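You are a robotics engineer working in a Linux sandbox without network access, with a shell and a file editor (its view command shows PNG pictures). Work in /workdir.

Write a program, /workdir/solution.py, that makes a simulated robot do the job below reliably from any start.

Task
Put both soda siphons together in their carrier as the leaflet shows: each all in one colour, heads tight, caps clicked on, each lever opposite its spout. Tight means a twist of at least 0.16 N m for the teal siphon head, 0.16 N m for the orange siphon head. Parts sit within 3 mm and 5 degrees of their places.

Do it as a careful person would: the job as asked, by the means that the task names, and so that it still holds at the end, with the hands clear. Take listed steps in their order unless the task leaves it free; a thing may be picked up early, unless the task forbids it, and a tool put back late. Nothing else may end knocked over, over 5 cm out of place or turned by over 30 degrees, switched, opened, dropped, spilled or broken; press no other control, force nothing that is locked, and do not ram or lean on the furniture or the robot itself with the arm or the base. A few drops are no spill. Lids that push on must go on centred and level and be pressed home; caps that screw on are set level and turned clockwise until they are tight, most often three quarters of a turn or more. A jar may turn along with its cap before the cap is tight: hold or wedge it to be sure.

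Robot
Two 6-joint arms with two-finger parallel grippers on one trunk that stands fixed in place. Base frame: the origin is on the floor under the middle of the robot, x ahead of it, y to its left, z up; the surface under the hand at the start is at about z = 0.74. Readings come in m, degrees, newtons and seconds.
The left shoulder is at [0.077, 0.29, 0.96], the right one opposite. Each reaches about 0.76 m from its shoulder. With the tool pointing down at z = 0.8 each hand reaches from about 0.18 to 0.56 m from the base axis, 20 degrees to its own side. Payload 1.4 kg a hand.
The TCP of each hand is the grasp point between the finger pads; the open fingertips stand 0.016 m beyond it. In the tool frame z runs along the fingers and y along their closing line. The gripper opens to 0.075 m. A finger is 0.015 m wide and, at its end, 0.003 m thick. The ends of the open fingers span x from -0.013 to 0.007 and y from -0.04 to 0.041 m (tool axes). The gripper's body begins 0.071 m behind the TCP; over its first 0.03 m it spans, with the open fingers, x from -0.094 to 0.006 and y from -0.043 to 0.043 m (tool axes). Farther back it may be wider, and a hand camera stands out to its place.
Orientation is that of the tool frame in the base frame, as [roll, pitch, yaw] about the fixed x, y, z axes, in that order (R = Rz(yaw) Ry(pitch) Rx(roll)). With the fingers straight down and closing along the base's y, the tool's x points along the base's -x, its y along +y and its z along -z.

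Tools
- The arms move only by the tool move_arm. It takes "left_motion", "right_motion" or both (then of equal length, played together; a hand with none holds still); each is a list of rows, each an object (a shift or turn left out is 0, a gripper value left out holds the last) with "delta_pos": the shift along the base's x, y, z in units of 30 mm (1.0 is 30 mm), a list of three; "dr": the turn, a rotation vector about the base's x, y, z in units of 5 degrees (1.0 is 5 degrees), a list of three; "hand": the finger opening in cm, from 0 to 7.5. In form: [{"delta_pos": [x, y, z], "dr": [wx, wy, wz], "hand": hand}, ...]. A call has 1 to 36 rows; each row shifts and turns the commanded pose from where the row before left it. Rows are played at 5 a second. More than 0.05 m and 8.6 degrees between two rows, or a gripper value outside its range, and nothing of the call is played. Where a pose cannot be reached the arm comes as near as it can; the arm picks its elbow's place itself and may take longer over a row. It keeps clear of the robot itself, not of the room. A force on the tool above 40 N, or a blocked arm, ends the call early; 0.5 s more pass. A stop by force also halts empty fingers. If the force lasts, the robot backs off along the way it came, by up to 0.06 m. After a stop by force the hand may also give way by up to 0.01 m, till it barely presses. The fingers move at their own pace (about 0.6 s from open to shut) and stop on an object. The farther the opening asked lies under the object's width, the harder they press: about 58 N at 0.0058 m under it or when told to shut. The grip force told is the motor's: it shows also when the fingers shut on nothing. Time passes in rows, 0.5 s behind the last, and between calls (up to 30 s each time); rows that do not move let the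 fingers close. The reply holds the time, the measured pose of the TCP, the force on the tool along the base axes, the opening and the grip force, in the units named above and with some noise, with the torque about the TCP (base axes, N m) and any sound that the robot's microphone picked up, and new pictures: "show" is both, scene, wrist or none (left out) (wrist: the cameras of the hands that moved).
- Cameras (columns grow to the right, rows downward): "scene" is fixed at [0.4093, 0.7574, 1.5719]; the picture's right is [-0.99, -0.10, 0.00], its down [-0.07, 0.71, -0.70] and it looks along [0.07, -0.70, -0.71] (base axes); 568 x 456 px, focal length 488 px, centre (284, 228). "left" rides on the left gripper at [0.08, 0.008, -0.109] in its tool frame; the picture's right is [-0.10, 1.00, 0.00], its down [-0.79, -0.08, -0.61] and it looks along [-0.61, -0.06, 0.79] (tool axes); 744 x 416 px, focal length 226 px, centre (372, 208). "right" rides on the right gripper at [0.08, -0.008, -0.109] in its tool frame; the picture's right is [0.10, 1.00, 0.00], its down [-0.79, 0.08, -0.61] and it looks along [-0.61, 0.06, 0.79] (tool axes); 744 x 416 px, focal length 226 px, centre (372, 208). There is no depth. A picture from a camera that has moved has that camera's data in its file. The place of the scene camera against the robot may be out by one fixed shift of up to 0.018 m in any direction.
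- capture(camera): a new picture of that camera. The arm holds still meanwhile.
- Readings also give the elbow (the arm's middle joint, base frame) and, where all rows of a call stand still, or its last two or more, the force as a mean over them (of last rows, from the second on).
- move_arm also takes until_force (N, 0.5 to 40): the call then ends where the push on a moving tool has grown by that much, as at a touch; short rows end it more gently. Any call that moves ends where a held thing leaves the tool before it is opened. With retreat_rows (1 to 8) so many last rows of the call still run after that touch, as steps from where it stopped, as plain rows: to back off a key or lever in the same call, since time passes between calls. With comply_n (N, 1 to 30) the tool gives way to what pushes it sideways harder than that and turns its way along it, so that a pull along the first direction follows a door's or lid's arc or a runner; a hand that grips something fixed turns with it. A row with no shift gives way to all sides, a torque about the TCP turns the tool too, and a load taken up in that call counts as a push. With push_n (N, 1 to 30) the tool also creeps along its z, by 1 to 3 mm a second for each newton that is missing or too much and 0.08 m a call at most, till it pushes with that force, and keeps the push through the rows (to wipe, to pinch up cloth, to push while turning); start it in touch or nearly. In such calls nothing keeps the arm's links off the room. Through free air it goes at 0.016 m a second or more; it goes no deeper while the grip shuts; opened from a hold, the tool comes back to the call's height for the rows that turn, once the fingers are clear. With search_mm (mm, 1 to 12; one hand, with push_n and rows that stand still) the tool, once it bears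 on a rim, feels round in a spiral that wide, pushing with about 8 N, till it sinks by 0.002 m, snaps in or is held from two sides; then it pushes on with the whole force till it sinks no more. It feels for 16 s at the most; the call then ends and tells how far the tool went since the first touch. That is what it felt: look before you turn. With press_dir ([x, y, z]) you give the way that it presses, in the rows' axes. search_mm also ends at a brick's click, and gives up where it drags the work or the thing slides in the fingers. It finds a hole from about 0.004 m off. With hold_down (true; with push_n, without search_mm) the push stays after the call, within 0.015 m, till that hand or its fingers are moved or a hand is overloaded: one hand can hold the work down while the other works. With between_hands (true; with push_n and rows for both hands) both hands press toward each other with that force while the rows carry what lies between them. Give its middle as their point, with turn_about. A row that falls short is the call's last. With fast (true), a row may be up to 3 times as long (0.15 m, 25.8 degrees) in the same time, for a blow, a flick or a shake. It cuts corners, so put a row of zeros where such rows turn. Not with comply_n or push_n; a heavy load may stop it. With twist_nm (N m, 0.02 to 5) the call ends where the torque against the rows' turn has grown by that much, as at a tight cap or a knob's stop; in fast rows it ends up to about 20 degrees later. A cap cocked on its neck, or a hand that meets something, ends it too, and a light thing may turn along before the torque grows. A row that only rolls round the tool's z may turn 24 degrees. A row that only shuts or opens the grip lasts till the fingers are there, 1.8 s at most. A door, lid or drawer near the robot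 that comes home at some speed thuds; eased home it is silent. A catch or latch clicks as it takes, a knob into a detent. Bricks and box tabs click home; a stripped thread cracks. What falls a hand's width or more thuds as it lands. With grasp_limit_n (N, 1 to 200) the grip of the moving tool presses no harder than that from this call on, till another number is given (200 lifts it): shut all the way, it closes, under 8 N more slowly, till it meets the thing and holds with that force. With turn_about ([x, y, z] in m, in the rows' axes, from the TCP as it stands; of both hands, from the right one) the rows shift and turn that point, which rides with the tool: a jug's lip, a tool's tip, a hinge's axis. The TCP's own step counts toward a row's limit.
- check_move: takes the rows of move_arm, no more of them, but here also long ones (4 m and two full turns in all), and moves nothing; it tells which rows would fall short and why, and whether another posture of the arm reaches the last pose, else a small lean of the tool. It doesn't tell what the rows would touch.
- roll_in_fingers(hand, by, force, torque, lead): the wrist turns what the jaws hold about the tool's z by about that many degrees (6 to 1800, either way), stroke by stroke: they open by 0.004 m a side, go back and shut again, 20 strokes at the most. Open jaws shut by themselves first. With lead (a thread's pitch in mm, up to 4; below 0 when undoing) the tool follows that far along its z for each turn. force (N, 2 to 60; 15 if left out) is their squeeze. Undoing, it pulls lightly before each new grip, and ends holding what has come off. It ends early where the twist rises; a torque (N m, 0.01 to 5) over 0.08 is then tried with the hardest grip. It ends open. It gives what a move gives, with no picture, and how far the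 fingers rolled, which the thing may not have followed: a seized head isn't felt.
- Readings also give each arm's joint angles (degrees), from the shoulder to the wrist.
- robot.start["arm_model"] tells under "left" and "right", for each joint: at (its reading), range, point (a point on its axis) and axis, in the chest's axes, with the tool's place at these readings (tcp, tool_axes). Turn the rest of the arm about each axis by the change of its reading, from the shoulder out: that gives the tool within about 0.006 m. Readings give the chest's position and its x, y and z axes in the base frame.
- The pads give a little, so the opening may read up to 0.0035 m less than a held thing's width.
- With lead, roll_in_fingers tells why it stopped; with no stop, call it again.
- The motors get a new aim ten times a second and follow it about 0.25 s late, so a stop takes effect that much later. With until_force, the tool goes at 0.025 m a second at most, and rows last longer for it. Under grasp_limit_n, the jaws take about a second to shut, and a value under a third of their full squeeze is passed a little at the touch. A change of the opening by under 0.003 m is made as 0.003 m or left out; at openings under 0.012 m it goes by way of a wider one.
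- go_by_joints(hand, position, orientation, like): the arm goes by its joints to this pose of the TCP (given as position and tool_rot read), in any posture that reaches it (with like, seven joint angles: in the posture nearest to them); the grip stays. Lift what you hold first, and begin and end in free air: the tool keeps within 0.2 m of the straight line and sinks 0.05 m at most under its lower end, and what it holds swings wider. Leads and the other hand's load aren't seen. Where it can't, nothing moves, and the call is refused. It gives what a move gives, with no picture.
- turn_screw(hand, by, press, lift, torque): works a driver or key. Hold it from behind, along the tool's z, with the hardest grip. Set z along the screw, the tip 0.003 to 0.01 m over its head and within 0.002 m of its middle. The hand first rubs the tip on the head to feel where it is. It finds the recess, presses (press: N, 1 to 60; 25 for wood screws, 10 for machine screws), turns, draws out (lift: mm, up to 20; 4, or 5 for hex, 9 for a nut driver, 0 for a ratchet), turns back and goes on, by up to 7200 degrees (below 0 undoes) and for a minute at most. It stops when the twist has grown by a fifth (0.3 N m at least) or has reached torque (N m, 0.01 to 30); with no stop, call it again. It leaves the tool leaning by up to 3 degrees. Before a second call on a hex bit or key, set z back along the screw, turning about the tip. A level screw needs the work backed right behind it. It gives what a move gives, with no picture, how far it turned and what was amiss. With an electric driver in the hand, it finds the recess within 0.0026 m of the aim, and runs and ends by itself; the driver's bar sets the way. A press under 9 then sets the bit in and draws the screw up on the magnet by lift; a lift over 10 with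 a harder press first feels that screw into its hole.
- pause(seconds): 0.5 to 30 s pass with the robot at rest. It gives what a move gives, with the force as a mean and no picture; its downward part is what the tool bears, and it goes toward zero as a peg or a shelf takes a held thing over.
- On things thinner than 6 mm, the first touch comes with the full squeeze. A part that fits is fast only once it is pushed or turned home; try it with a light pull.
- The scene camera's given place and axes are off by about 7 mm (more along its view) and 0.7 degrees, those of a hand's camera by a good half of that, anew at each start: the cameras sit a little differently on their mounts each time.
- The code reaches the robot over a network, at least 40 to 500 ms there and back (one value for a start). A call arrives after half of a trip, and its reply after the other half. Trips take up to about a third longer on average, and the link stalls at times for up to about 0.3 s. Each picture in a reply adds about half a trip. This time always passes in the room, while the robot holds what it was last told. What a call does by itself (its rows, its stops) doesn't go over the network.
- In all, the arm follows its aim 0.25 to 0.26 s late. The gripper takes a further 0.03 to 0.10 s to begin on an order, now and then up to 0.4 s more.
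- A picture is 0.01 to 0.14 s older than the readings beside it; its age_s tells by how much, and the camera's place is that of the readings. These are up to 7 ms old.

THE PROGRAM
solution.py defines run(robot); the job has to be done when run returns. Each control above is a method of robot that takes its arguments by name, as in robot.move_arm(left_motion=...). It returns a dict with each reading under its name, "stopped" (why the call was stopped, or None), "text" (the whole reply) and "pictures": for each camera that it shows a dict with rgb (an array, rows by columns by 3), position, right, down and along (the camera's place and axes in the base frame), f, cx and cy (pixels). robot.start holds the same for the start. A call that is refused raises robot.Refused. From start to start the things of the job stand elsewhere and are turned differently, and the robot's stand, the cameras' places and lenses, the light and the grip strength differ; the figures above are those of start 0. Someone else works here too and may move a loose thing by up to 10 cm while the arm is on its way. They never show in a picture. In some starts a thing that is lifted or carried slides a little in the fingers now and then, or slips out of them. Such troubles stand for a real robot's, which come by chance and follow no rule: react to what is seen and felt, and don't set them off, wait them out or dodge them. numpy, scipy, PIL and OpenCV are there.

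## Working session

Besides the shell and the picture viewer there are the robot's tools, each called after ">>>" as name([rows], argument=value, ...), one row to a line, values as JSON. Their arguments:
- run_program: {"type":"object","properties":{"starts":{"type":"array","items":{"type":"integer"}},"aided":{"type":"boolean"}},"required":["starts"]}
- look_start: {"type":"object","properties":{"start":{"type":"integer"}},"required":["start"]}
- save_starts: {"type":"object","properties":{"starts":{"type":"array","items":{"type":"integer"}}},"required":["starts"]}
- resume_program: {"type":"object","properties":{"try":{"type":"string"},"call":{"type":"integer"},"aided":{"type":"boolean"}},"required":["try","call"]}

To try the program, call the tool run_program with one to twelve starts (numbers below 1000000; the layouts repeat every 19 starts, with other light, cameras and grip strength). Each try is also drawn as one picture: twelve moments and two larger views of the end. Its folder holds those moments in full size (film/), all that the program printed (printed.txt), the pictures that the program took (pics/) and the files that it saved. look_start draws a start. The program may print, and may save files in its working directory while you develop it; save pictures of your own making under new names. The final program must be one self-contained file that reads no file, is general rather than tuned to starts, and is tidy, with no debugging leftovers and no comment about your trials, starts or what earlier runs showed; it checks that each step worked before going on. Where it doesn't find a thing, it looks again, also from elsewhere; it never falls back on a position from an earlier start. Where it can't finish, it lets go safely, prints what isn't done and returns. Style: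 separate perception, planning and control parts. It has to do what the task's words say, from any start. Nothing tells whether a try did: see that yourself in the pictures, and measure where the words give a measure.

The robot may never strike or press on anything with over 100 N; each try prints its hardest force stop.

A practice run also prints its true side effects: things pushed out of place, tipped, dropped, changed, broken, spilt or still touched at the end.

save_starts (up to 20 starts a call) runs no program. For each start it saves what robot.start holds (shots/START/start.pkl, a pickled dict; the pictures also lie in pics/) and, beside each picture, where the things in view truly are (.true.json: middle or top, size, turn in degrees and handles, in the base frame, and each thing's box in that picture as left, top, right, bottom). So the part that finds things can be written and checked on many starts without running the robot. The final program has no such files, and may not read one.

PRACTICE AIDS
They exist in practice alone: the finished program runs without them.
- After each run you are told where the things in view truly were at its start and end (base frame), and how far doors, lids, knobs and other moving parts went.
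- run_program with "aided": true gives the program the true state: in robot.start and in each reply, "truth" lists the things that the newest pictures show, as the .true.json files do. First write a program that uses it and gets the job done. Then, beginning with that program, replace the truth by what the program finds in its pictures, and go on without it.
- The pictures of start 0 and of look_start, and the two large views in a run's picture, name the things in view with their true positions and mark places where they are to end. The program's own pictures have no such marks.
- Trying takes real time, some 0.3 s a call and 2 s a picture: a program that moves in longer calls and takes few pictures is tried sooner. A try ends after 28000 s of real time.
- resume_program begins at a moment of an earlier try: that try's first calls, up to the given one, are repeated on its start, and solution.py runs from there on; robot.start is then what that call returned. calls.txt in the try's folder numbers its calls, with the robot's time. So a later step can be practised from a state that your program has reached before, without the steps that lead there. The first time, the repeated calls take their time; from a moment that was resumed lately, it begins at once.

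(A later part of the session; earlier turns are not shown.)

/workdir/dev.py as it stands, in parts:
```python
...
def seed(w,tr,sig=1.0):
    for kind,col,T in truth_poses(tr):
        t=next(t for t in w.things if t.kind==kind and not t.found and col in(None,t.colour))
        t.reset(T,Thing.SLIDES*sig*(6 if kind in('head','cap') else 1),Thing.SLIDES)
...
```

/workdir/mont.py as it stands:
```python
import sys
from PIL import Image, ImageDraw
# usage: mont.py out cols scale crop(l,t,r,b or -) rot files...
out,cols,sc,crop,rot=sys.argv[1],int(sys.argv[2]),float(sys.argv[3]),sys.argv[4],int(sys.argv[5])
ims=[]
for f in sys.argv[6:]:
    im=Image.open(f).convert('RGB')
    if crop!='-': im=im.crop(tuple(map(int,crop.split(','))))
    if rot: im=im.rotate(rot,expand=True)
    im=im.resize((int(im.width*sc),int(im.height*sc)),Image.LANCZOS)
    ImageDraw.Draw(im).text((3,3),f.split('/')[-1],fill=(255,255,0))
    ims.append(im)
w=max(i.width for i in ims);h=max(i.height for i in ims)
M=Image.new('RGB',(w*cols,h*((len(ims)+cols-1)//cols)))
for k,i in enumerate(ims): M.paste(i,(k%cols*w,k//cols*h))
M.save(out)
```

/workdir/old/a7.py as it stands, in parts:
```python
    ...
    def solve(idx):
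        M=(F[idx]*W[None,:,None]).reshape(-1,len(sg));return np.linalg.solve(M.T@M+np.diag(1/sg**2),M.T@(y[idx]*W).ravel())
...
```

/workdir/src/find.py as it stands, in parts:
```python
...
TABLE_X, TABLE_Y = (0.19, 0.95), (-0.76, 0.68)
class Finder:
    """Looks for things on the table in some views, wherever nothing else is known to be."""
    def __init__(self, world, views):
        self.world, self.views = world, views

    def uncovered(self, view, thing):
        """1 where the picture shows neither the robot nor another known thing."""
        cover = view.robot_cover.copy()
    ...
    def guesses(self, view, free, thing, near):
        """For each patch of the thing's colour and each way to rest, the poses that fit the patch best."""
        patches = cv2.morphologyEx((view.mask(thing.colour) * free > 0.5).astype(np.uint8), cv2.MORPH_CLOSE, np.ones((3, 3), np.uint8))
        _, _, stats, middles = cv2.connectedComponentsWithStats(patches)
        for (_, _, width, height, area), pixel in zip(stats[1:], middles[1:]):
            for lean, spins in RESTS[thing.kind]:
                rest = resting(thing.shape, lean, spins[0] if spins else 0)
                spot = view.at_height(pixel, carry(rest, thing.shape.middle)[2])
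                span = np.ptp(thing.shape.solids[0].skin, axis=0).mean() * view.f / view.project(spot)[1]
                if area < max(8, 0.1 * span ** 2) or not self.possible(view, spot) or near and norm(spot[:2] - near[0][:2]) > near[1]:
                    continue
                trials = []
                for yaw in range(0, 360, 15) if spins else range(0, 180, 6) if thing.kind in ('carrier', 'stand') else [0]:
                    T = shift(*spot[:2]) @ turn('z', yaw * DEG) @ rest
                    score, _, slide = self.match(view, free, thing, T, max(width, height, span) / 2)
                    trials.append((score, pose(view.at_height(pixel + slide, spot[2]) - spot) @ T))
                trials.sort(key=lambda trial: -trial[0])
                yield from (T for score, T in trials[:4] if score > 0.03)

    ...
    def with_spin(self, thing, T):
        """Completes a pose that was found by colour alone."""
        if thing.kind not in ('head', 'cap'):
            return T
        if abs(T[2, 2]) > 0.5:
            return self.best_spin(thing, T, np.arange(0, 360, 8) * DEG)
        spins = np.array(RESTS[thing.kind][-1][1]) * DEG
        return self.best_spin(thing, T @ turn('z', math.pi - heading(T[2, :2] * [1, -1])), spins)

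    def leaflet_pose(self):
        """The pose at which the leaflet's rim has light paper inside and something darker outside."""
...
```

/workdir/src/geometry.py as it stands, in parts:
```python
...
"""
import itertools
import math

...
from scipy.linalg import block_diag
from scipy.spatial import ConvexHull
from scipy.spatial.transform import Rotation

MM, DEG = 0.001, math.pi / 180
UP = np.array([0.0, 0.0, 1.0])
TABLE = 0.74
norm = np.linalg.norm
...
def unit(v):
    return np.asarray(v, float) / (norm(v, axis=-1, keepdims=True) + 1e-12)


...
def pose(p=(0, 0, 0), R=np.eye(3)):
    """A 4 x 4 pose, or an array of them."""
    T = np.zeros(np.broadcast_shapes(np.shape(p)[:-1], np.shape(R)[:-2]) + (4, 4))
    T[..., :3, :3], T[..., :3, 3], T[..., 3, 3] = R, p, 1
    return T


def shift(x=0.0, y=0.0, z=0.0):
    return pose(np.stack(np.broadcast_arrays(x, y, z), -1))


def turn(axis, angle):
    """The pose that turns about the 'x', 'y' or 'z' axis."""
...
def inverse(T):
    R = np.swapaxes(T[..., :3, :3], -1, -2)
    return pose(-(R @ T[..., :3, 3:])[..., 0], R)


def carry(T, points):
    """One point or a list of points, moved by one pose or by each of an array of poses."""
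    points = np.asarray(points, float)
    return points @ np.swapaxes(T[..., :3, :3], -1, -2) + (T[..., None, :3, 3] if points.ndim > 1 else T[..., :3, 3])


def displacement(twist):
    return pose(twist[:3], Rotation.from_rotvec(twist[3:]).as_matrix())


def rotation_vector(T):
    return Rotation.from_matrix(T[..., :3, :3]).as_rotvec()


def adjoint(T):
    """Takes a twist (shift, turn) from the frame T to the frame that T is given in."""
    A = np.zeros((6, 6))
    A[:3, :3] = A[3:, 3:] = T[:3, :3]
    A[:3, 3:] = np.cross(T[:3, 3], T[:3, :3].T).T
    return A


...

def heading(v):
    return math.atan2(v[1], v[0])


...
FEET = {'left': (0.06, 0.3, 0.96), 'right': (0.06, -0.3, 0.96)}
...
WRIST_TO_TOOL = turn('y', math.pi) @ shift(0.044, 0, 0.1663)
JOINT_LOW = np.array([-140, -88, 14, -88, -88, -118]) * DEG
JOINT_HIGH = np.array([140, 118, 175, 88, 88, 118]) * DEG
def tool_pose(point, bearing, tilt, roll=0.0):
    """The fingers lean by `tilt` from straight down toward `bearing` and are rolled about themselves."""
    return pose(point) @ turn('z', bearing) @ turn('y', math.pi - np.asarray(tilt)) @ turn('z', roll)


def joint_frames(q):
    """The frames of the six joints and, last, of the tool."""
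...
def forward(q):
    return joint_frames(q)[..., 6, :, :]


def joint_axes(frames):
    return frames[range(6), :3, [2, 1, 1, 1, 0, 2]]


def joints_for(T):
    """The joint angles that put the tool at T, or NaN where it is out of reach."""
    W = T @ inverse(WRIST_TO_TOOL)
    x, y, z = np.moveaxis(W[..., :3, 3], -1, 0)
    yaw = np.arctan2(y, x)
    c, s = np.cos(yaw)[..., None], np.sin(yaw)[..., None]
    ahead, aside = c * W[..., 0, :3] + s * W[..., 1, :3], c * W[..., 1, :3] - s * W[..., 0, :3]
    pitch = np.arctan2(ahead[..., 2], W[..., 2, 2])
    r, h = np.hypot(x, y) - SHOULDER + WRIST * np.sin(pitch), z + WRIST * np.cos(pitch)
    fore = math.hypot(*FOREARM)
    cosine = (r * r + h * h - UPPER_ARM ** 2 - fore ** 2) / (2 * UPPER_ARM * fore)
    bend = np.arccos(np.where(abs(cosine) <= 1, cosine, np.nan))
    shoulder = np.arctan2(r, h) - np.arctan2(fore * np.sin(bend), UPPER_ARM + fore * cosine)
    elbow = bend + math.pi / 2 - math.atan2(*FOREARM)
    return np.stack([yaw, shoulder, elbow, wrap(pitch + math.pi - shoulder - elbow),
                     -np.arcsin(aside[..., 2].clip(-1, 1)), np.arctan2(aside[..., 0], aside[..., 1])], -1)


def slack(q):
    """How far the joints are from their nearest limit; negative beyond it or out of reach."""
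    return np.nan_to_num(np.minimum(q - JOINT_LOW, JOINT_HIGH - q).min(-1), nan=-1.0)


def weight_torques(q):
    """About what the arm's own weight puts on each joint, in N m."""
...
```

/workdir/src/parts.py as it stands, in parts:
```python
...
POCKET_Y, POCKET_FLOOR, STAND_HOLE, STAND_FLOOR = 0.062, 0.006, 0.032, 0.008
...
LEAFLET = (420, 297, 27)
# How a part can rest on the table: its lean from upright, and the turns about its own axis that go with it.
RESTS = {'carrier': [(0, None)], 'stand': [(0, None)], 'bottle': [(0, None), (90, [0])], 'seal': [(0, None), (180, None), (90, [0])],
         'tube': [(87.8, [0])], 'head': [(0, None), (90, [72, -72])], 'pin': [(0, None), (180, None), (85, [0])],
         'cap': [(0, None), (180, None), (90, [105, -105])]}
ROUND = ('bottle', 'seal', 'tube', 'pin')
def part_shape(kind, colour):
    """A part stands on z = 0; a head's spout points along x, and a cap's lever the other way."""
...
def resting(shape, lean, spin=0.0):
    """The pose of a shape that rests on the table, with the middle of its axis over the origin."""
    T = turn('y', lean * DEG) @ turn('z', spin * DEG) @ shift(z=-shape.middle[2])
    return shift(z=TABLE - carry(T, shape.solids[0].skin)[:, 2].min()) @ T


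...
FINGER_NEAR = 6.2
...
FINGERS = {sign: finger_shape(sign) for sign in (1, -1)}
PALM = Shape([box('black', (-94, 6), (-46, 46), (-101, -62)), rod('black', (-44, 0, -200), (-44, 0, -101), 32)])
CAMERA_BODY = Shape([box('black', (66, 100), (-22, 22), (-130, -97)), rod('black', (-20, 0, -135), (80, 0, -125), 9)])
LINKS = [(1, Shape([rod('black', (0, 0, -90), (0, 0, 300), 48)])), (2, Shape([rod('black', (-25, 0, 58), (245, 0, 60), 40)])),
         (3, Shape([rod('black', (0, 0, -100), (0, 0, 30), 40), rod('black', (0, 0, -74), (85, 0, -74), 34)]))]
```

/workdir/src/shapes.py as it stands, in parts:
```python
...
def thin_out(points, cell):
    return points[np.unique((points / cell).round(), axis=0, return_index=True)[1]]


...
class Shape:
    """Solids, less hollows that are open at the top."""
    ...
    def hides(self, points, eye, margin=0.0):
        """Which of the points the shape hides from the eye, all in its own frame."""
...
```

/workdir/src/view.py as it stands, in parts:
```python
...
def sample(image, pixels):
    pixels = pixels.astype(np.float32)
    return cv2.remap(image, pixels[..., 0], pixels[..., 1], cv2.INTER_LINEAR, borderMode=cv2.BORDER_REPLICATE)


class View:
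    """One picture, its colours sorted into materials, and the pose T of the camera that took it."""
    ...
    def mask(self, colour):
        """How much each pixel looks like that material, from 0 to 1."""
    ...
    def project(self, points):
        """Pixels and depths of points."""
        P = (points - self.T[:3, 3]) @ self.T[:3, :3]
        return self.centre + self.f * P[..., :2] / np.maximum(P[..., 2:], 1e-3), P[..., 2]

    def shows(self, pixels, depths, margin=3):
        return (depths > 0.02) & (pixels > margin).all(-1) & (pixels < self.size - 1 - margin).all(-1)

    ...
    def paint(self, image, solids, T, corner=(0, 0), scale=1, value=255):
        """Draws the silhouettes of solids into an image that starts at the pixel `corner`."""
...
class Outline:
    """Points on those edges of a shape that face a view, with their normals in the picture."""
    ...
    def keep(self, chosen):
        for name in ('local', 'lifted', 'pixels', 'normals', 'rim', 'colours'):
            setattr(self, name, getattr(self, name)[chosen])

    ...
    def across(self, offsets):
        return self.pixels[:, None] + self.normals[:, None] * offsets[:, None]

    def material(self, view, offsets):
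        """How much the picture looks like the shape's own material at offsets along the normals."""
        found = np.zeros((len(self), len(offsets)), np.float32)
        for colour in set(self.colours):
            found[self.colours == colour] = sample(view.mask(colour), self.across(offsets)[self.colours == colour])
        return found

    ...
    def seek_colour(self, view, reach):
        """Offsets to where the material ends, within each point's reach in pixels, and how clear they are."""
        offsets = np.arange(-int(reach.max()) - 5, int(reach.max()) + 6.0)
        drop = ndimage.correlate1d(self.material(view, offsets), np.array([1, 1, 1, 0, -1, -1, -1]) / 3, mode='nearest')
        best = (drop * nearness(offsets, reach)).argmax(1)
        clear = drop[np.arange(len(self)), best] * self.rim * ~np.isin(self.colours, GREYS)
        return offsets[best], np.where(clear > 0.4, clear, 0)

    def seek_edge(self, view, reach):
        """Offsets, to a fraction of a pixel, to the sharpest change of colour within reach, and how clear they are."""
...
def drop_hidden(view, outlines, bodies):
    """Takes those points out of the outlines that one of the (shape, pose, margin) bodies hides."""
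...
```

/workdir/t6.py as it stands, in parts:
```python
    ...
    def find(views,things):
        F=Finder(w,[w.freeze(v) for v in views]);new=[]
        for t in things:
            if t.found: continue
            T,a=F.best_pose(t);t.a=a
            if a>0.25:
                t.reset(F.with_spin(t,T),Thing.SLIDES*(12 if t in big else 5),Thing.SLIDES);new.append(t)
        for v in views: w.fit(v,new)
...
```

```bash
cd /workdir && cat old/src/x6.py && cat runs/007_start0/printed.txt | head -60 && ls runs/002_start0/pics runs/003_start17/pics | head -60 && python3 -c "
import pickle
L=pickle.load(open('runs/007_start0/log.pkl','rb'))
o=L[-1][1];print({k:(v if k not in('pictures',) else '..') for k,v in o.items()})
s=pickle.load(open('shots/0/start.pkl','rb'));print(s.keys());print(s['text'] if 'text' in s else '');print({k:(v if k!='rgb' else v.shape) for k,v in s['pictures']['left'].items()})
"
```

```text
import time
def path(h, side, qs, tag, **k):
    P = [h.cmd[side]] + [fk(side, q) for q in qs]
    rows = [dict(delta_pos=list((b[0] - a[0]) / 0.03), dr=list(logr(b[1] @ a[1].T) / DEG / 5)) for a, b in zip(P, P[1:])]
    out = h.r.move_arm(**{side + '_motion': rows}, **k)
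    h.cmd[side] = P[-1]; h.last = out; LOG.append(((tag, side, qs), out))
    extra = [l for l in out['text'].split('\n') if not l.startswith(('left', 'right', 'chest', 'clock'))]
    if out['stopped'] or extra: print(tag, out['stopped'], extra)
    return joints_of(side, out[side + '_joint angles'])

def run(robot):
    t0 = time.time(); print('t0', t0 % 10000)
    h = H(robot)
    R = tool_rot(-30, 45)
    goq(h, 'left', ik('left', np.array([0.44, 0.13, 0.95]), R), hand=0)
    goq(h, 'left', ik('left', np.array([0.44, 0.13, 0.80]), R))
    for z in (0.775, 0.76, 0.75, 0.74):
        q = ik('left', np.array([0.44, 0.13, z]), R)
        qm = path(h, 'left', [q, q], 'down')
    K = np.array([80, 80, 80, 10, 10, 10.])
    J = jacobian('left', qm)
    for F in (2, 4, 7, 10, 13, 16, 20, 10, 0):
        q = qm + J.T @ [0, 0, -F, 0, 0, 0] / K
        q0 = ik('left', *h.cmd['left'])
        path(h, 'left', [q0 + (q - q0) * t for t in (0.2, 0.4, 0.6, 0.8, 1, 1, 1)], F)
    goq(h, 'left', ik('left', np.array([0.44, 0.13, 0.9]), R))
    print('t1', time.time() - t0, h.last['clock'])
    t0 = time.time()
    for i in range(3): robot.capture(camera='left')
    print('pics', time.time() - t0)
    t0 = time.time(); x = 0
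    for i in range(3000000): x += i * i
    print('cpu', time.time() - t0)
    import os; print(os.getcwd(), os.path.exists('/workdir/dev.py'), os.cpu_count())
    for tag, o in LOG: o.pop('text', None)
    pickle.dump(LOG, open('log.pkl', 'wb'))
t0 9915.003682136536
t1 26.507871627807617 27.4
pics 3.3528623580932617
cpu 0.1387019157409668
/workdir/runs/007_start0 True 2
runs/002_start0/pics:
000_left.json
000_left.png
000_right.json
000_right.png
000_scene.json
000_scene.png
001_left.json
001_left.png
002_left.json
002_left.png
002_scene.json
002_scene.png
003_left.json
003_left.png
004_left.json
004_left.png
005_left.json
005_left.png
006_left.json
006_left.png
009_left.json
009_left.png
010_left.json
010_left.png
013_right.json
013_right.png
014_right.json
014_right.png
015_right.json
015_right.png
016_right.json
016_right.png
018_right.json
018_right.png
019_right.json
019_right.png
019_scene.json
019_scene.png

runs/003_start17/pics:
000_left.json
000_left.png
000_right.json
000_right.png
000_scene.json
000_scene.png
002_left.json
002_left.png
003_left.json
003_left.png
005_left.json
005_left.png
006_left.json
006_left.png
007_left.json
007_left.png
009_left.json
009_left.png
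010_left.json
{'stopped': None, 'clock': 27.4, 'left_position': [0.4414, 0.1304, 0.8955], 'left_tool_rot': [-180.0, 45.1, 150.1], 'left_wrist_force': [-1.4, -0.2, -2.7], 'left_wrist_torque': [-0.03, -0.04, 0.06], 'left_finger_gap': 0.0, 'left_finger_force': 44.0, 'left_joint angles': [22.4, 8.6, 0.0, 124.7, 1.8, 84.7, -5.3], 'left_elbow': [0.1151, 0.277, 1.221], 'right_position': [0.2685, -0.46, 0.9936], 'right_tool_rot': [-179.8, -0.2, 179.3], 'right_wrist_force': [-0.5, 0.9, -0.2], 'right_wrist_torque': [-0.02, -0.01, 0.01], 'right_finger_gap': 0.0752, 'right_finger_force': 0.0, 'right_joint angles': [-32.3, 6.0, 0.0, 95.3, 78.8, 90.3, -31.6], 'right_elbow': [0.0999, -0.3251, 1.2231], "left joints allow a turn about the tool's z of": [110.0, -120.0], 'chest position': [-0.0001, -0.0001, 0.96], 'chest axes': [[1.0, 0.0, 0.0], [0.0, 1.0, 0.0], [0.0, 0.0, 1.0]], 'pictures': '..'}
dict_keys(['stopped', 'text', 'clock', 'left_position', 'left_tool_rot', 'left_wrist_force', 'left_wrist_torque', 'left_finger_gap', 'left_finger_force', 'left_joint angles', 'left_elbow', 'right_position', 'right_tool_rot', 'right_wrist_force', 'right_wrist_torque', 'right_finger_gap', 'right_finger_force', 'right_joint angles', 'right_elbow', 'chest position', 'chest axes', 'pictures', 'arm_model'])
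clock: 0.0
left_position: [0.3083, 0.1214, 0.9754]
left_tool_rot: [-179.3, -0.2, 179.3]
left_wrist_force: [-1.6, 0.0, -0.3]
left_wrist_torque: [-0.01, 0.01, -0.02]
left_finger_gap: 0.0752
left_finger_force: 0.1
left_joint angles: [31.2, 15.3, 0.0, 88.3, 76.2, 89.3, 30.5]
left_elbow: [0.137, 0.254, 1.2149]
right_position: [0.2685, -0.46, 0.9936]
right_tool_rot: [-179.8, -0.2, 179.3]
right_wrist_force: [0.6, -0.1, 0.0]
right_wrist_torque: [-0.01, 0.04, 0.0]
right_finger_gap: 0.0752
right_finger_force: 0.2
right_joint angles: [-32.3, 6.0, 0.0, 95.3, 78.8, 90.2, -31.6]
right_elbow: [0.0999, -0.3251, 1.2231]
chest position: [-0.0001, -0.0, 0.9602]
chest axes: [[1.0, -0.0004, 0.0], [0.0004, 1.0, 0.0], [0.0, 0.0, 1.0]]
{'position': array([0.2282, 0.1311, 1.0848]), 'right': array([ 0.1094,  0.994 , -0.0113]), 'down': array([ 0.7884, -0.0798,  0.6099]), 'along': array([ 0.6053, -0.0756, -0.7924]), 'f': 226.3, 'cx': 372.0, 'cy': 208.0, 'age_s': 0.05, 'rgb': (416, 744, 3)}
```

```bash
cd /workdir && cat runs/002_start0/calls.txt | head -30; ls runs/002_start0/pics/*.png | wc -l; python3 mont.py v/a.png 3 0.8 - 180 runs/002_start0/pics/00[1-69]_left.png runs/002_start0/pics/010_left.png runs/002_start0/pics/013_right.png
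```

```text
1 1.8 s move_arm
2 3.2 s move_arm
3 3.4 s capture
4 4.3 s move_arm
5 5.1 s move_arm
6 6.7 s move_arm
7 8.9 s move_arm
8 10.5 s move_arm
9 11.6 s move_arm
10 14.0 s move_arm
11 15.8 s move_arm
12 17.7 s move_arm
13 19.0 s move_arm
14 20.0 s move_arm
15 22.0 s move_arm
16 23.3 s move_arm
19
```

View /workdir/v/a.png

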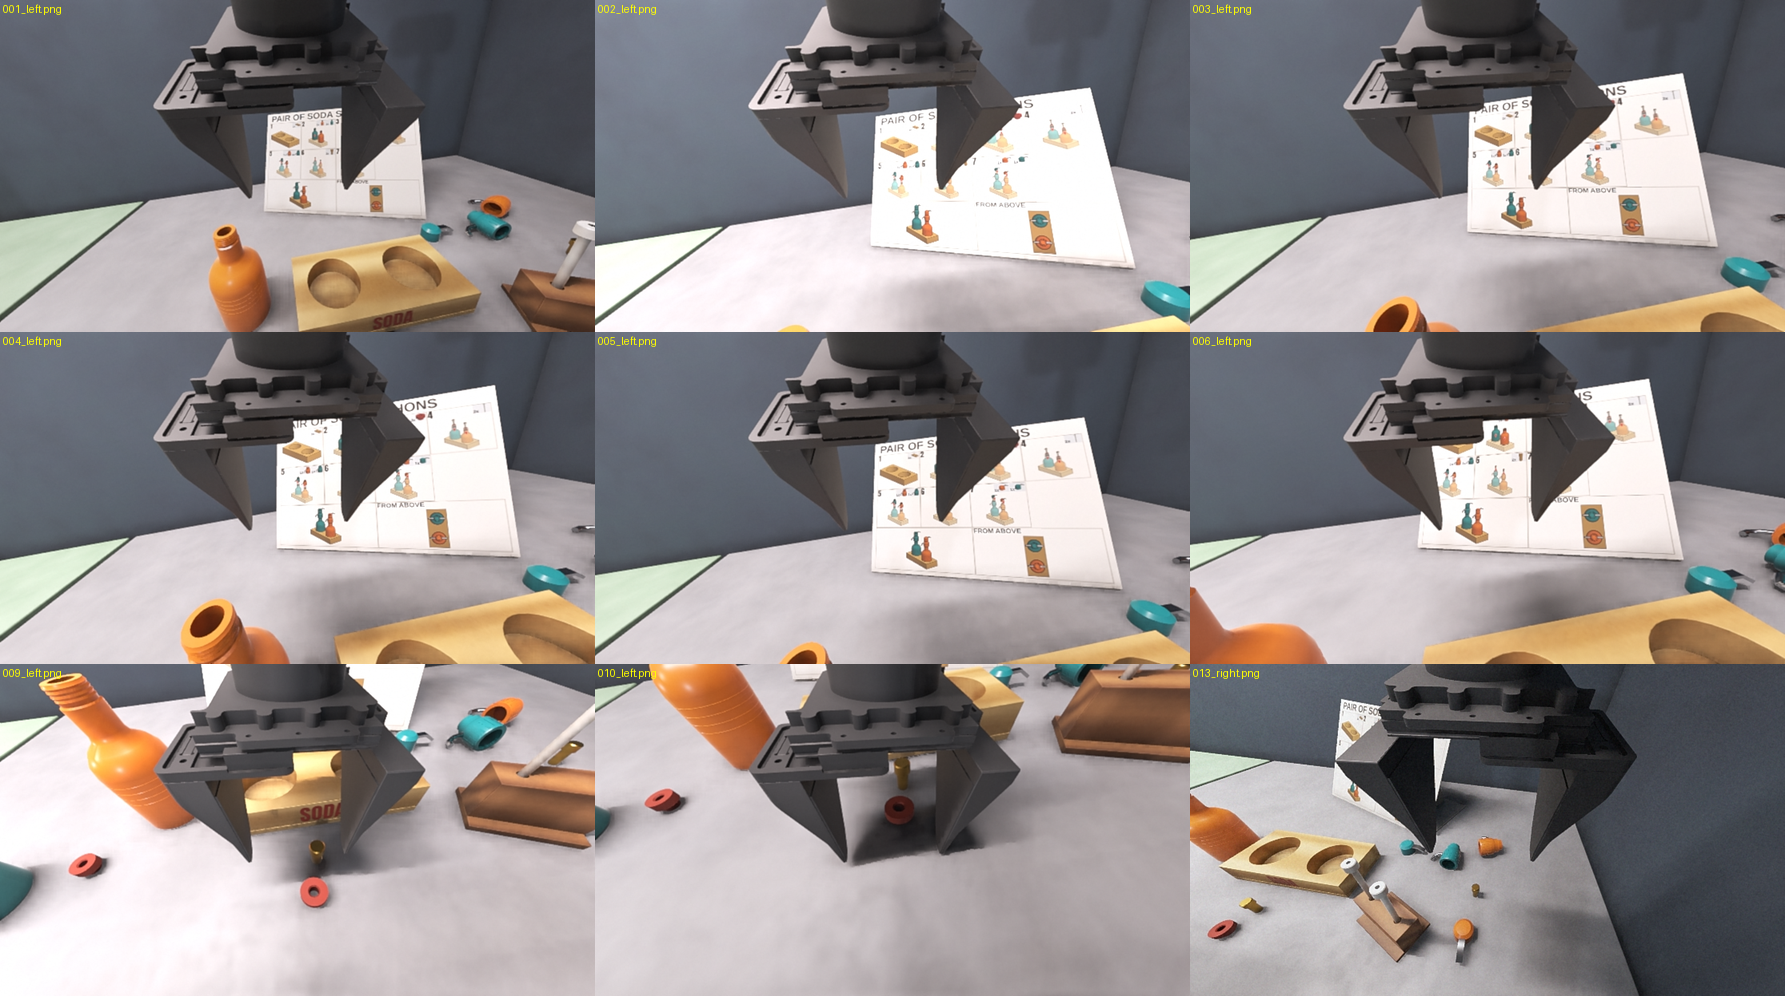

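```bash
cd /workdir && cat runs/007_start19/printed.txt | head; python3 -c "
import pickle,numpy as np
np.set_printoptions(precision=1,suppress=True,linewidth=170)
print(np.__version__)
for r in('007_start0','007_start19'):
  for tag,o in pickle.load(open(f'runs/{r}/log.pkl','rb')):
    print(tag[0],o['stopped'],o['left_position'],o['left_tool_rot'],o['left_wrist_force'],o['left_joint angles'])
"; cat old/src/x1.py | head -50
```

```text
t0 9916.110724925995
down stopped in row 2 (left hand): the force on the tool passed its limit at 40 N (the readings are from after the stop); the commanded pose is now the measured one ['stops so far: 1, the hardest at 40 N', 'stopped in row 2 (left hand): the force on the tool passed its limit at 40 N (the readings are from after the stop); the commanded pose is now the measured one']
down None ['stops so far: 1, the hardest at 40 N']
2 None ['stops so far: 1, the hardest at 40 N']
4 None ['stops so far: 1, the hardest at 40 N']
7 None ['stops so far: 1, the hardest at 40 N']
10 None ['stops so far: 1, the hardest at 40 N']
13 None ['stops so far: 1, the hardest at 40 N']
16 stopped in row 7 (left hand): the arm was blocked (hand on something outside); the commanded pose is now the measured one ['stops so far: 2, the hardest at 40 N', 'stopped in row 7 (left hand): the arm was blocked (hand on something outside); the commanded pose is now the measured one']
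20 None ['stops so far: 2, the hardest at 40 N']
2.3.5
goq None [0.438, 0.1304, 0.9436] [-179.7, 43.1, 151.2] [6.0, -2.9, 0.1] [22.9, 4.7, 0.0, 116.1, 16.4, 85.7, -4.3]
goq None [0.4385, 0.1291, 0.8019] [179.6, 44.4, 150.3] [-0.1, -1.1, 1.9] [23.1, 23.0, 0.0, 132.6, -19.9, 85.7, -4.8]
down None [0.4393, 0.1289, 0.7758] [179.7, 44.8, 150.3] [0.0, -0.4, 2.8] [23.0, 28.4, 0.0, 133.6, -26.7, 85.5, -4.8]
down None [0.4411, 0.1279, 0.7647] [179.7, 45.3, 150.3] [-0.9, -0.7, 3.9] [23.0, 31.1, 0.0, 133.7, -29.9, 85.6, -4.7]
down None [0.4417, 0.1279, 0.7628] [179.8, 45.5, 150.3] [-6.1, 1.4, 12.0] [23.0, 31.7, 0.0, 133.7, -30.8, 85.4, -4.7]
down None [0.4419, 0.1277, 0.7615] [-179.9, 45.6, 150.4] [-13.2, 5.4, 25.3] [22.8, 32.0, 0.0, 133.7, -31.1, 85.1, -4.7]
2 None [0.4411, 0.1278, 0.7631] [-179.9, 45.8, 150.4] [-3.9, 1.6, 8.6] [22.8, 31.6, 0.0, 133.9, -31.1, 85.1, -4.7]
4 None [0.4408, 0.128, 0.7626] [-179.8, 45.7, 150.4] [-4.4, 1.0, 7.3] [22.8, 31.7, 0.0, 133.9, -31.0, 85.0, -4.7]
7 None [0.4406, 0.1281, 0.762] [-179.9, 45.5, 150.4] [-1.2, 0.5, 8.5] [22.9, 31.7, 0.0, 134.0, -31.0, 85.1, -4.7]
10 None [0.4393, 0.128, 0.761] [-179.8, 45.2, 150.4] [-2.8, 0.7, 10.1] [22.9, 31.8, 0.0, 134.0, -30.8, 85.1, -4.7]
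13 None [0.4382, 0.1284, 0.7597] [-179.7, 44.9, 150.4] [-0.6, -0.3, 13.1] [22.9, 31.9, 0.0, 134.0, -30.6, 85.0, -4.7]
16 None [0.4376, 0.1286, 0.7589] [-179.7, 44.7, 150.4] [-2.8, 0.4, 15.2] [22.9, 32.0, 0.0, 133.9, -30.4, 85.0, -4.7]
20 None [0.4346, 0.1293, 0.7564] [-179.5, 44.0, 150.5] [-1.1, -0.8, 19.2] [22.9, 32.1, 0.0, 134.1, -30.0, 85.0, -4.7]
10 None [0.4397, 0.128, 0.761] [-179.7, 45.1, 150.5] [-1.9, 0.9, 13.0] [22.9, 31.8, 0.0, 133.7, -30.4, 85.0, -4.7]
0 None [0.4419, 0.1279, 0.7636] [-179.8, 45.6, 150.5] [-2.8, 0.4, 5.4] [22.7, 31.5, 0.0, 133.6, -30.6, 85.0, -4.7]
goq None [0.4414, 0.1304, 0.8955] [-180.0, 45.1, 150.1] [-1.4, -0.2, -2.7] [22.4, 8.6, 0.0, 124.7, 1.8, 84.7, -5.3]
goq None [0.4403, 0.1337, 0.9444] [-179.6, 43.3, 151.4] [4.8, -1.6, 0.9] [22.2, 4.7, 0.0, 116.0, 16.2, 85.2, -4.7]
goq None [0.4394, 0.1327, 0.8031] [-179.8, 44.5, 150.8] [0.0, -0.1, 2.1] [22.4, 22.8, 0.0, 132.7, -19.7, 85.1, -4.9]
down None [0.4412, 0.1307, 0.7779] [-179.9, 44.8, 150.7] [-0.3, 0.6, 1.9] [22.5, 28.2, 0.0, 133.2, -26.0, 85.1, -4.8]
down None [0.443, 0.1302, 0.7648] [180.0, 45.2, 150.7] [0.8, -0.1, 2.9] [22.5, 31.2, 0.0, 133.3, -29.5, 85.1, -4.8]
down stopped in row 2 (left hand): the force on the tool passed its limit at 40 N (the readings are from after the stop); the commanded pose is now the measured one [0.4456, 0.1305, 0.7645] [179.4, 45.8, 150.4] [0.2, 0.6, 0.3] [22.5, 31.7, 0.0, 133.3, -30.7, 85.5, -5.0]
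down None [0.4456, 0.1305, 0.7631] [179.4, 45.9, 150.4] [-2.4, 2.1, 8.3] [22.5, 32.0, 0.0, 133.3, -31.1, 85.6, -4.9]
2 None [0.4442, 0.1319, 0.7647] [179.3, 45.3, 150.6] [2.7, -0.4, -4.0] [22.4, 31.3, 0.0, 133.3, -29.7, 85.7, -4.9]
4 None [0.4433, 0.1326, 0.764] [179.5, 45.0, 150.7] [2.4, -2.1, -2.2] [22.4, 31.3, 0.0, 133.3, -29.4, 85.6, -4.9]
7 None [0.4425, 0.1328, 0.7632] [179.5, 44.6, 150.7] [1.7, -0.4, 0.1] [22.4, 31.4, 0.0, 133.2, -29.0, 85.6, -4.9]
10 None [0.4411, 0.1331, 0.7624] [179.7, 44.3, 150.9] [4.5, -1.6, 0.6] [22.4, 31.4, 0.0, 133.2, -28.7, 85.7, -4.8]
13 None [0.4404, 0.1341, 0.7611] [179.7, 44.0, 151.0] [4.9, -2.9, 4.2] [22.3, 31.5, 0.0, 133.2, -28.5, 85.6, -4.8]
16 stopped in row 7 (left hand): the arm was blocked (hand on something outside); the commanded pose is now the measured one [0.4426, 0.1324, 0.7635] [179.6, 44.7, 150.9] [-0.6, 1.8, 2.1] [22.4, 31.3, 0.0, 133.2, -29.1, 85.7, -4.8]
20 None [0.4414, 0.1323, 0.7636] [179.6, 44.5, 150.8] [4.4, -2.5, -1.6] [22.5, 31.2, 0.0, 133.3, -28.8, 85.7, -4.8]
10 None [0.4683, 0.1221, 0.7817] [178.5, 50.6, 150.1] [-3.1, 1.9, 2.6] [22.4, 31.6, 0.0, 131.2, -33.3, 85.7, -4.7]
0 None [0.5166, 0.0971, 0.8212] [176.3, 62.7, 147.3] [-3.6, 1.6, 2.3] [22.6, 33.6, 0.0, 126.3, -42.6, 84.7, -4.6]
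goq None [0.5184, 0.0978, 0.955] [176.2, 63.3, 147.1] [0.0, -1.3, -3.1] [22.3, 13.5, 0.0, 117.3, -14.0, 84.3, -4.8]
import pickle
LOG = []
class H:
    def __init__(s, robot):
        s.r = robot; s.last = robot.start
        s.cmd = {h: s.pose(h) for h in ('left', 'right')}
    def pose(s, h):
        return np.array(s.last[h + '_position']), rpy(s.last[h + '_tool_rot'])
    def rec(s, tag, out):
        s.last = out
        LOG.append((tag, out))
        return out
    def go(s, h, p, R, show=None, hand=None, **k):
        p0, R0 = s.cmd[h]
        d = np.array(p) - p0; w = logr(R @ R0.T)
        n = max(2, int(math.ceil(max(np.linalg.norm(d) / 0.035, np.degrees(np.linalg.norm(w)) / 7))))
        rows = [dict(delta_pos=list(d / n / 0.03), dr=list(np.degrees(w) / n / 5)) for _ in range(n)] + [{}]
        if hand is not None: rows[0]['hand'] = hand
        if show: k['show'] = show
        out = s.rec('go', s.r.move_arm(**{h + '_motion': rows}, **k))
        s.cmd[h] = (np.array(p), R)
        p1, R1 = s.pose(h)
        print('go', h, np.round(p, 4), 'err', np.round((p1 - p) * 1000, 1), np.round(np.degrees(logr(R1 @ R.T)), 1), out['stopped'], out[h + '_joint angles'], out[h+'_wrist_force'])
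        extra = [l for l in out['text'].split('\n') if not l.startswith(('left', 'right', 'chest', 'clock'))]
        if extra: print('   ', extra)
        return out
    def cap(s, c):
        out = s.r.capture(camera=c)
        LOG.append(('cap', out))
        return out
```

```bash
cd /workdir && python3 - <<'EOF'
import re
def sub(fn,a,b,cnt=1):
    s=open(fn).read()
    assert a in s,(fn,a)
    open(fn,'w').write(s.replace(a,b,cnt))
sub('src/geometry.py',"import itertools\n","import functools\nimport itertools\n")
sub('src/geometry.py',"from scipy.spatial import ConvexHull\n","from scipy.sparse.csgraph import dijkstra\nfrom scipy.spatial import ConvexHull\n")
sub('src/geometry.py','''def heading(v):''','''def mismatch(A, B):
    """The shift and the turn that take the pose A to B."""
    return np.concatenate([B[..., :3, 3] - A[..., :3, 3], rotation_vector(B @ inverse(A))], -1)


def heading(v):''')
sub('src/geometry.py','''def joints_for(T):''','''def joint_twists(frames, point):
    """How a point on the tool shifts and turns for each joint's turn, as columns."""
    axes = joint_axes(frames)
    return np.hstack([np.cross(axes, point - frames[:6, :3, 3]), axes]).T


def joints_for(T):''')
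sub('src/geometry.py','''def slack(q):
    """How far the joints are from their nearest limit; negative beyond it or out of reach."""
    return np.nan_to_num(np.minimum(q - JOINT_LOW, JOINT_HIGH - q).min(-1), nan=-1.0)


''','')
sub('src/geometry.py',"[-140, -88, 14, -88, -88, -118]","[-140, -88, 28, -88, -88, -118]")
sub('src/parts.py','''LINKS = [(1, Shape([rod('black', (0, 0, -90), (0, 0, 300), 48)])), (2, Shape([rod('black', (-25, 0, 58), (245, 0, 60), 40)])),
         (3, Shape([rod('black', (0, 0, -100), (0, 0, 30), 40), rod('black', (0, 0, -74), (85, 0, -74), 34)]))]
''','''# The arm's links as rods: the joint that carries one, its ends and its radius.
RODS = [(1, (0, 0, 20), (0, 0, 300), 48), (2, (-25, 0, 58), (245, 0, 60), 40), (3, (0, 0, -100), (0, 0, 30), 40),
        (3, (0, 0, -74), (85, 0, -74), 34)]
LINKS = [(joint, Shape([rod('black', a, b, radius)])) for joint, a, b, radius in RODS]
''')
EOF
cat > src/world.py <<'EOF'
# ======================================================================================
# Perception: the joint estimate
# ======================================================================================

class Belief:
    """Small corrections x to all frames and to the arms' readings, with their joint covariance P."""

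    def __init__(self):
        self.x, self.P = np.zeros(0), np.zeros((0, 0))

    def add(self, spreads, means=0.0):
        slot = slice(len(self.x), len(self.x) + len(spreads))
        self.x, self.P = np.append(self.x, np.zeros(len(spreads)) + means), np.pad(self.P, (0, len(spreads)))
        self.P[slot, slot] = np.diag(np.square(spreads))
        return slot

    def weigh(self, prior, J, info, pull):
        """One Gauss-Newton step from `prior` with evidence on J x. Returns the covariance that would follow."""
        PJ = self.P @ J.T
        gain = np.linalg.solve((np.eye(len(J)) + info @ J @ PJ).T, PJ.T).T
        self.x = prior + gain @ (pull + info @ J @ (self.x - prior))
        P = self.P - gain @ info @ PJ.T
        return (P + P.T) / 2

    def observe(self, J, miss, spread):
        info = np.diag(1 / np.square(spread))
        self.P = self.weigh(self.x, J, info, info @ miss)

    def rewrite(self, slot, rows):
        """The corrections in a slot become the given mix of all the old ones."""
        self.P[slot] = rows @ self.P
        self.P[:, slot] = self.P @ rows.T


def six(shifts, turns):
    return np.r_[np.broadcast_to(shifts, 3), np.broadcast_to(turns, 3)]


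class Frame:
    """A pose that is known only roughly, and rides on a parent frame or on the base."""

    def __init__(self, belief, local=np.eye(4), spread=np.zeros(6), parent=None):
        self.belief, self.local, self.parent = belief, local, parent
        self.slot = belief.add(spread)

    @property
    def T(self):
        own = self.local @ displacement(self.belief.x[self.slot])
        return own if self.parent is None else self.parent.T @ own

    def jacobian(self):
        """The frame's twist in the base frame for each unit of the belief's corrections."""
        J = np.zeros((6, len(self.belief.x))) if self.parent is None else self.parent.jacobian()
        J[:, self.slot] += adjoint(self.T)
        return J

    def against(self, other, point):
        """The same for a point of this frame, less that of another frame."""
        return adjoint(pose(-point)) @ (self.jacobian() - (0 if other is None else other.jacobian()))

    def doubt(self, other, point):
        """The spread of the frame's pose against another frame, along the base's axes."""
        J = self.against(other, point)
        return np.sqrt(abs(((J @ self.belief.P) * J).sum(1)))

    def put(self, T, parent=None):
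        """Gives the frame a new mean pose and parent; what is known of its error stays."""
        self.parent, self.local = parent, T if parent is None else inverse(parent.T) @ T
        self.belief.x[self.slot] = 0

    def take_over(self, frame, parent=None):
        """Takes a frame's present pose and error, and from now on rides on `parent`."""
        J = frame.against(parent, np.zeros(3))
        self.put(frame.T, parent)
        self.belief.rewrite(self.slot, adjoint(inverse(self.T)) @ J)

    def rides_on(self, other):
        return self.parent is not None and (self.parent is other or self.parent.rides_on(other))


class Thing(Frame):
    """A part or fixture. Its play is how it can shift and turn unseen, along the base's axes."""
    SLIDES, LOOSE, FIXED = six((MM, MM, 0), (0, 0, 1.5 * DEG)), six(MM, 2 * DEG), six(0.1 * MM, 0.2 * DEG)

    def __init__(self, belief, kind, colour):
        super().__init__(belief)
        self.kind, self.colour, self.shape = kind, colour, part_shape(kind, colour)
        self.name = f'{colour} {kind}'
        self.found, self.missed, self.upset, self.play = False, False, False, self.SLIDES

    @property
    def middle(self):
        return carry(self.T, self.shape.middle)

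    def attach(self, parent, play):
        """From now on the thing rides on another frame, or on the base."""
        self.take_over(self, parent)
        self.play = play

    def reset(self, T, spread, play, parent=None):
        """Starts afresh with the thing at T."""
        self.put(T, parent)
        self.belief.rewrite(self.slot, np.zeros((6, len(self.belief.x))))
        self.loosen(spread)
        self.found, self.missed, self.play = True, False, play

    def loosen(self, spread, pivot=None):
        """Adds to the error, along the axes of the pose `pivot` and about its origin."""
        A = adjoint(inverse(self.T) @ (pose(self.middle) if pivot is None else pivot))
        self.belief.P[self.slot, self.slot] += (A * np.square(spread)) @ A.T

    def expect(self, T, spread, frame=None):
        """Takes as evidence that the thing lies at T, a pose that rides on `frame`."""
        self.belief.observe(self.against(frame, T[:3, 3]), mismatch(self.T, T), spread)


class Hand(Frame):
    """Where a tool truly is: the readings, with offsets, give and backlash in the joints, and some wobble."""
    WOBBLE, BACKLASH = six(0.5 * MM, 0.1 * DEG), 0.15 * DEG
    # For each joint: a fixed offset, give under the arm's weight, slack taken up by weight, and by the last move.
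    TYPICAL = np.array([[0, 0, 0, 0, 0, 0], [0, .05, .1, .2, .3, 0], [0, 0, 0, 0, .08, .16], [-.14, -.06, -.02, -.02, -.06, -.06]]) * DEG
    SPREADS = np.array([[1, 1, 1.5, 2.5, 2.5, 2.5], [0, .03, .08, .2, .3, 0], [0, 0, 0, .1, .05, .05], [.05] * 6]) * DEG
    JOINT_SIGNS = {'left': (-1, 1, 1, 1, 1, 1), 'right': (1, 1, 1, 1, -1, -1)}

    def __init__(self, belief, side, reply):
        self.side, self.name = side, f'{side} hand'
        self.foot = Frame(belief, pose(FEET[side]), six(8 * MM, DEG))
        self.errors = belief.add(self.SPREADS.ravel(), self.TYPICAL.ravel())
        self.belief, self.parent, self.slot = belief, self.foot, belief.add(self.WOBBLE)
        self.gap, self.last_way = reply[f'{side}_finger_gap'], np.zeros(6)
        self.take(self.joints_in(reply))
        read = pose(FEET[side]) @ forward(self.reading)
        self.camera = Frame(belief, inverse(read) @ View(reply['pictures'][side]).T, six((3 * MM, 3 * MM, 5 * MM), 0.4 * DEG), self)
        self.fingers = [Finger(self, sign) for sign in FINGERS]
        belief.observe(self.against(None, read[:3, 3])[:3], np.zeros(3), np.full(3, 8 * MM))

    def joints_in(self, reply):
        """The joint readings, refined by the reading of the tool's pose."""
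        q = (np.delete(reply[f'{self.side}_joint angles'], 2) - (0, 0, 0, 0, 90, 0)) * self.JOINT_SIGNS[self.side] * DEG
        R = Rotation.from_euler('xyz', reply[f'{self.side}_tool_rot'], degrees=True).as_matrix()
        T, frames = pose(np.subtract(reply[f'{self.side}_position'], FEET[self.side]), R), joint_frames(q)
        weights = six(DEG / MM, 1)
        J = joint_twists(frames, T[:3, 3]) * weights[:, None]
        return q + np.linalg.solve(J.T @ J + np.eye(6), J.T @ (weights * mismatch(frames[6], T)))

    def causes_at(self, q):
        torques = weight_torques(q)
        return np.array([np.ones(6), torques, np.tanh(torques / 0.05), self.last_way])

    def take(self, reading):
        self.reading, self.causes = reading, self.causes_at(reading)

    def offsets(self, causes):
        return (causes * self.belief.x[self.errors].reshape(4, 6)).sum(0)

    def follow(self, reply, path=None):
        """Takes in new readings, after a move along `path` or after holding still."""
        self.gap, reading = reply[f'{self.side}_finger_gap'], self.joints_in(reply)
        travel = abs(reading - self.reading).max()
        if path is None and travel < 0.15 * DEG:
            return
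        q = self.reading
        for later in [] if path is None else path:
            later = np.where(abs(later - reading) > DEG, later, q)
            self.last_way, q = np.clip(self.last_way + (later - q) / self.BACKLASH, -1, 1), later
        self.last_way = np.clip(self.last_way + (reading - q) / self.BACKLASH, -1, 1)
        self.take(reading)
        self.forget_wobble(0.96 * math.exp(-travel / (8 * DEG)))

    def forget_wobble(self, kept, size=1.0):
        self.belief.x[self.slot] *= kept
        self.belief.rewrite(self.slot, kept * np.eye(len(self.belief.x))[self.slot])
        self.belief.P[self.slot, self.slot] += (1 - kept ** 2) * np.diag((size * self.WOBBLE) ** 2)

    @property
    def joints(self):
        return self.reading + self.offsets(self.causes)

    @property
    def local(self):
        return forward(self.joints)

    def frames(self, readings):
        """The true frames of the joints and the tool at other readings."""
        return self.foot.T @ joint_frames(readings + self.offsets(self.causes))

    def readings_for(self, tools):
        """The readings at which the tool truly is at these poses, or NaN."""
        return joints_for(inverse(self.foot.T) @ tools @ displacement(-self.belief.x[self.slot])) - self.offsets(self.causes)

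    def jacobian(self):
        J = super().jacobian()
        J[:, self.errors] += np.tile(joint_twists(self.frames(self.reading), np.zeros(3)), 4) * self.causes.ravel()
        return J

    def bodies(self, reading=None):
        """The arm's own (shape, pose, margin), as it may hide things or be in the way."""
        frames = self.frames(self.reading if reading is None else reading)
        T = frames[6] @ displacement(self.belief.x[self.slot])
        return ([(shape, T @ shift(y=sign * self.gap / 2), 1.5 * MM) for sign, shape in FINGERS.items()]
                + [(PALM, T, 3 * MM), (CAMERA_BODY, T, 3 * MM)] + [(shape, frames[joint], 8 * MM) for joint, shape in LINKS])


class Finger:
    """An empty finger, whose outline tells how the camera sits on the hand."""

    def __init__(self, hand, sign):
        self.hand, self.sign, self.shape, self.jacobian = hand, sign, FINGERS[sign], hand.jacobian

    @property
    def T(self):
        return self.hand.T @ shift(y=self.sign * self.hand.gap / 2)


class Sighting:
    """What one view tells of one thing."""
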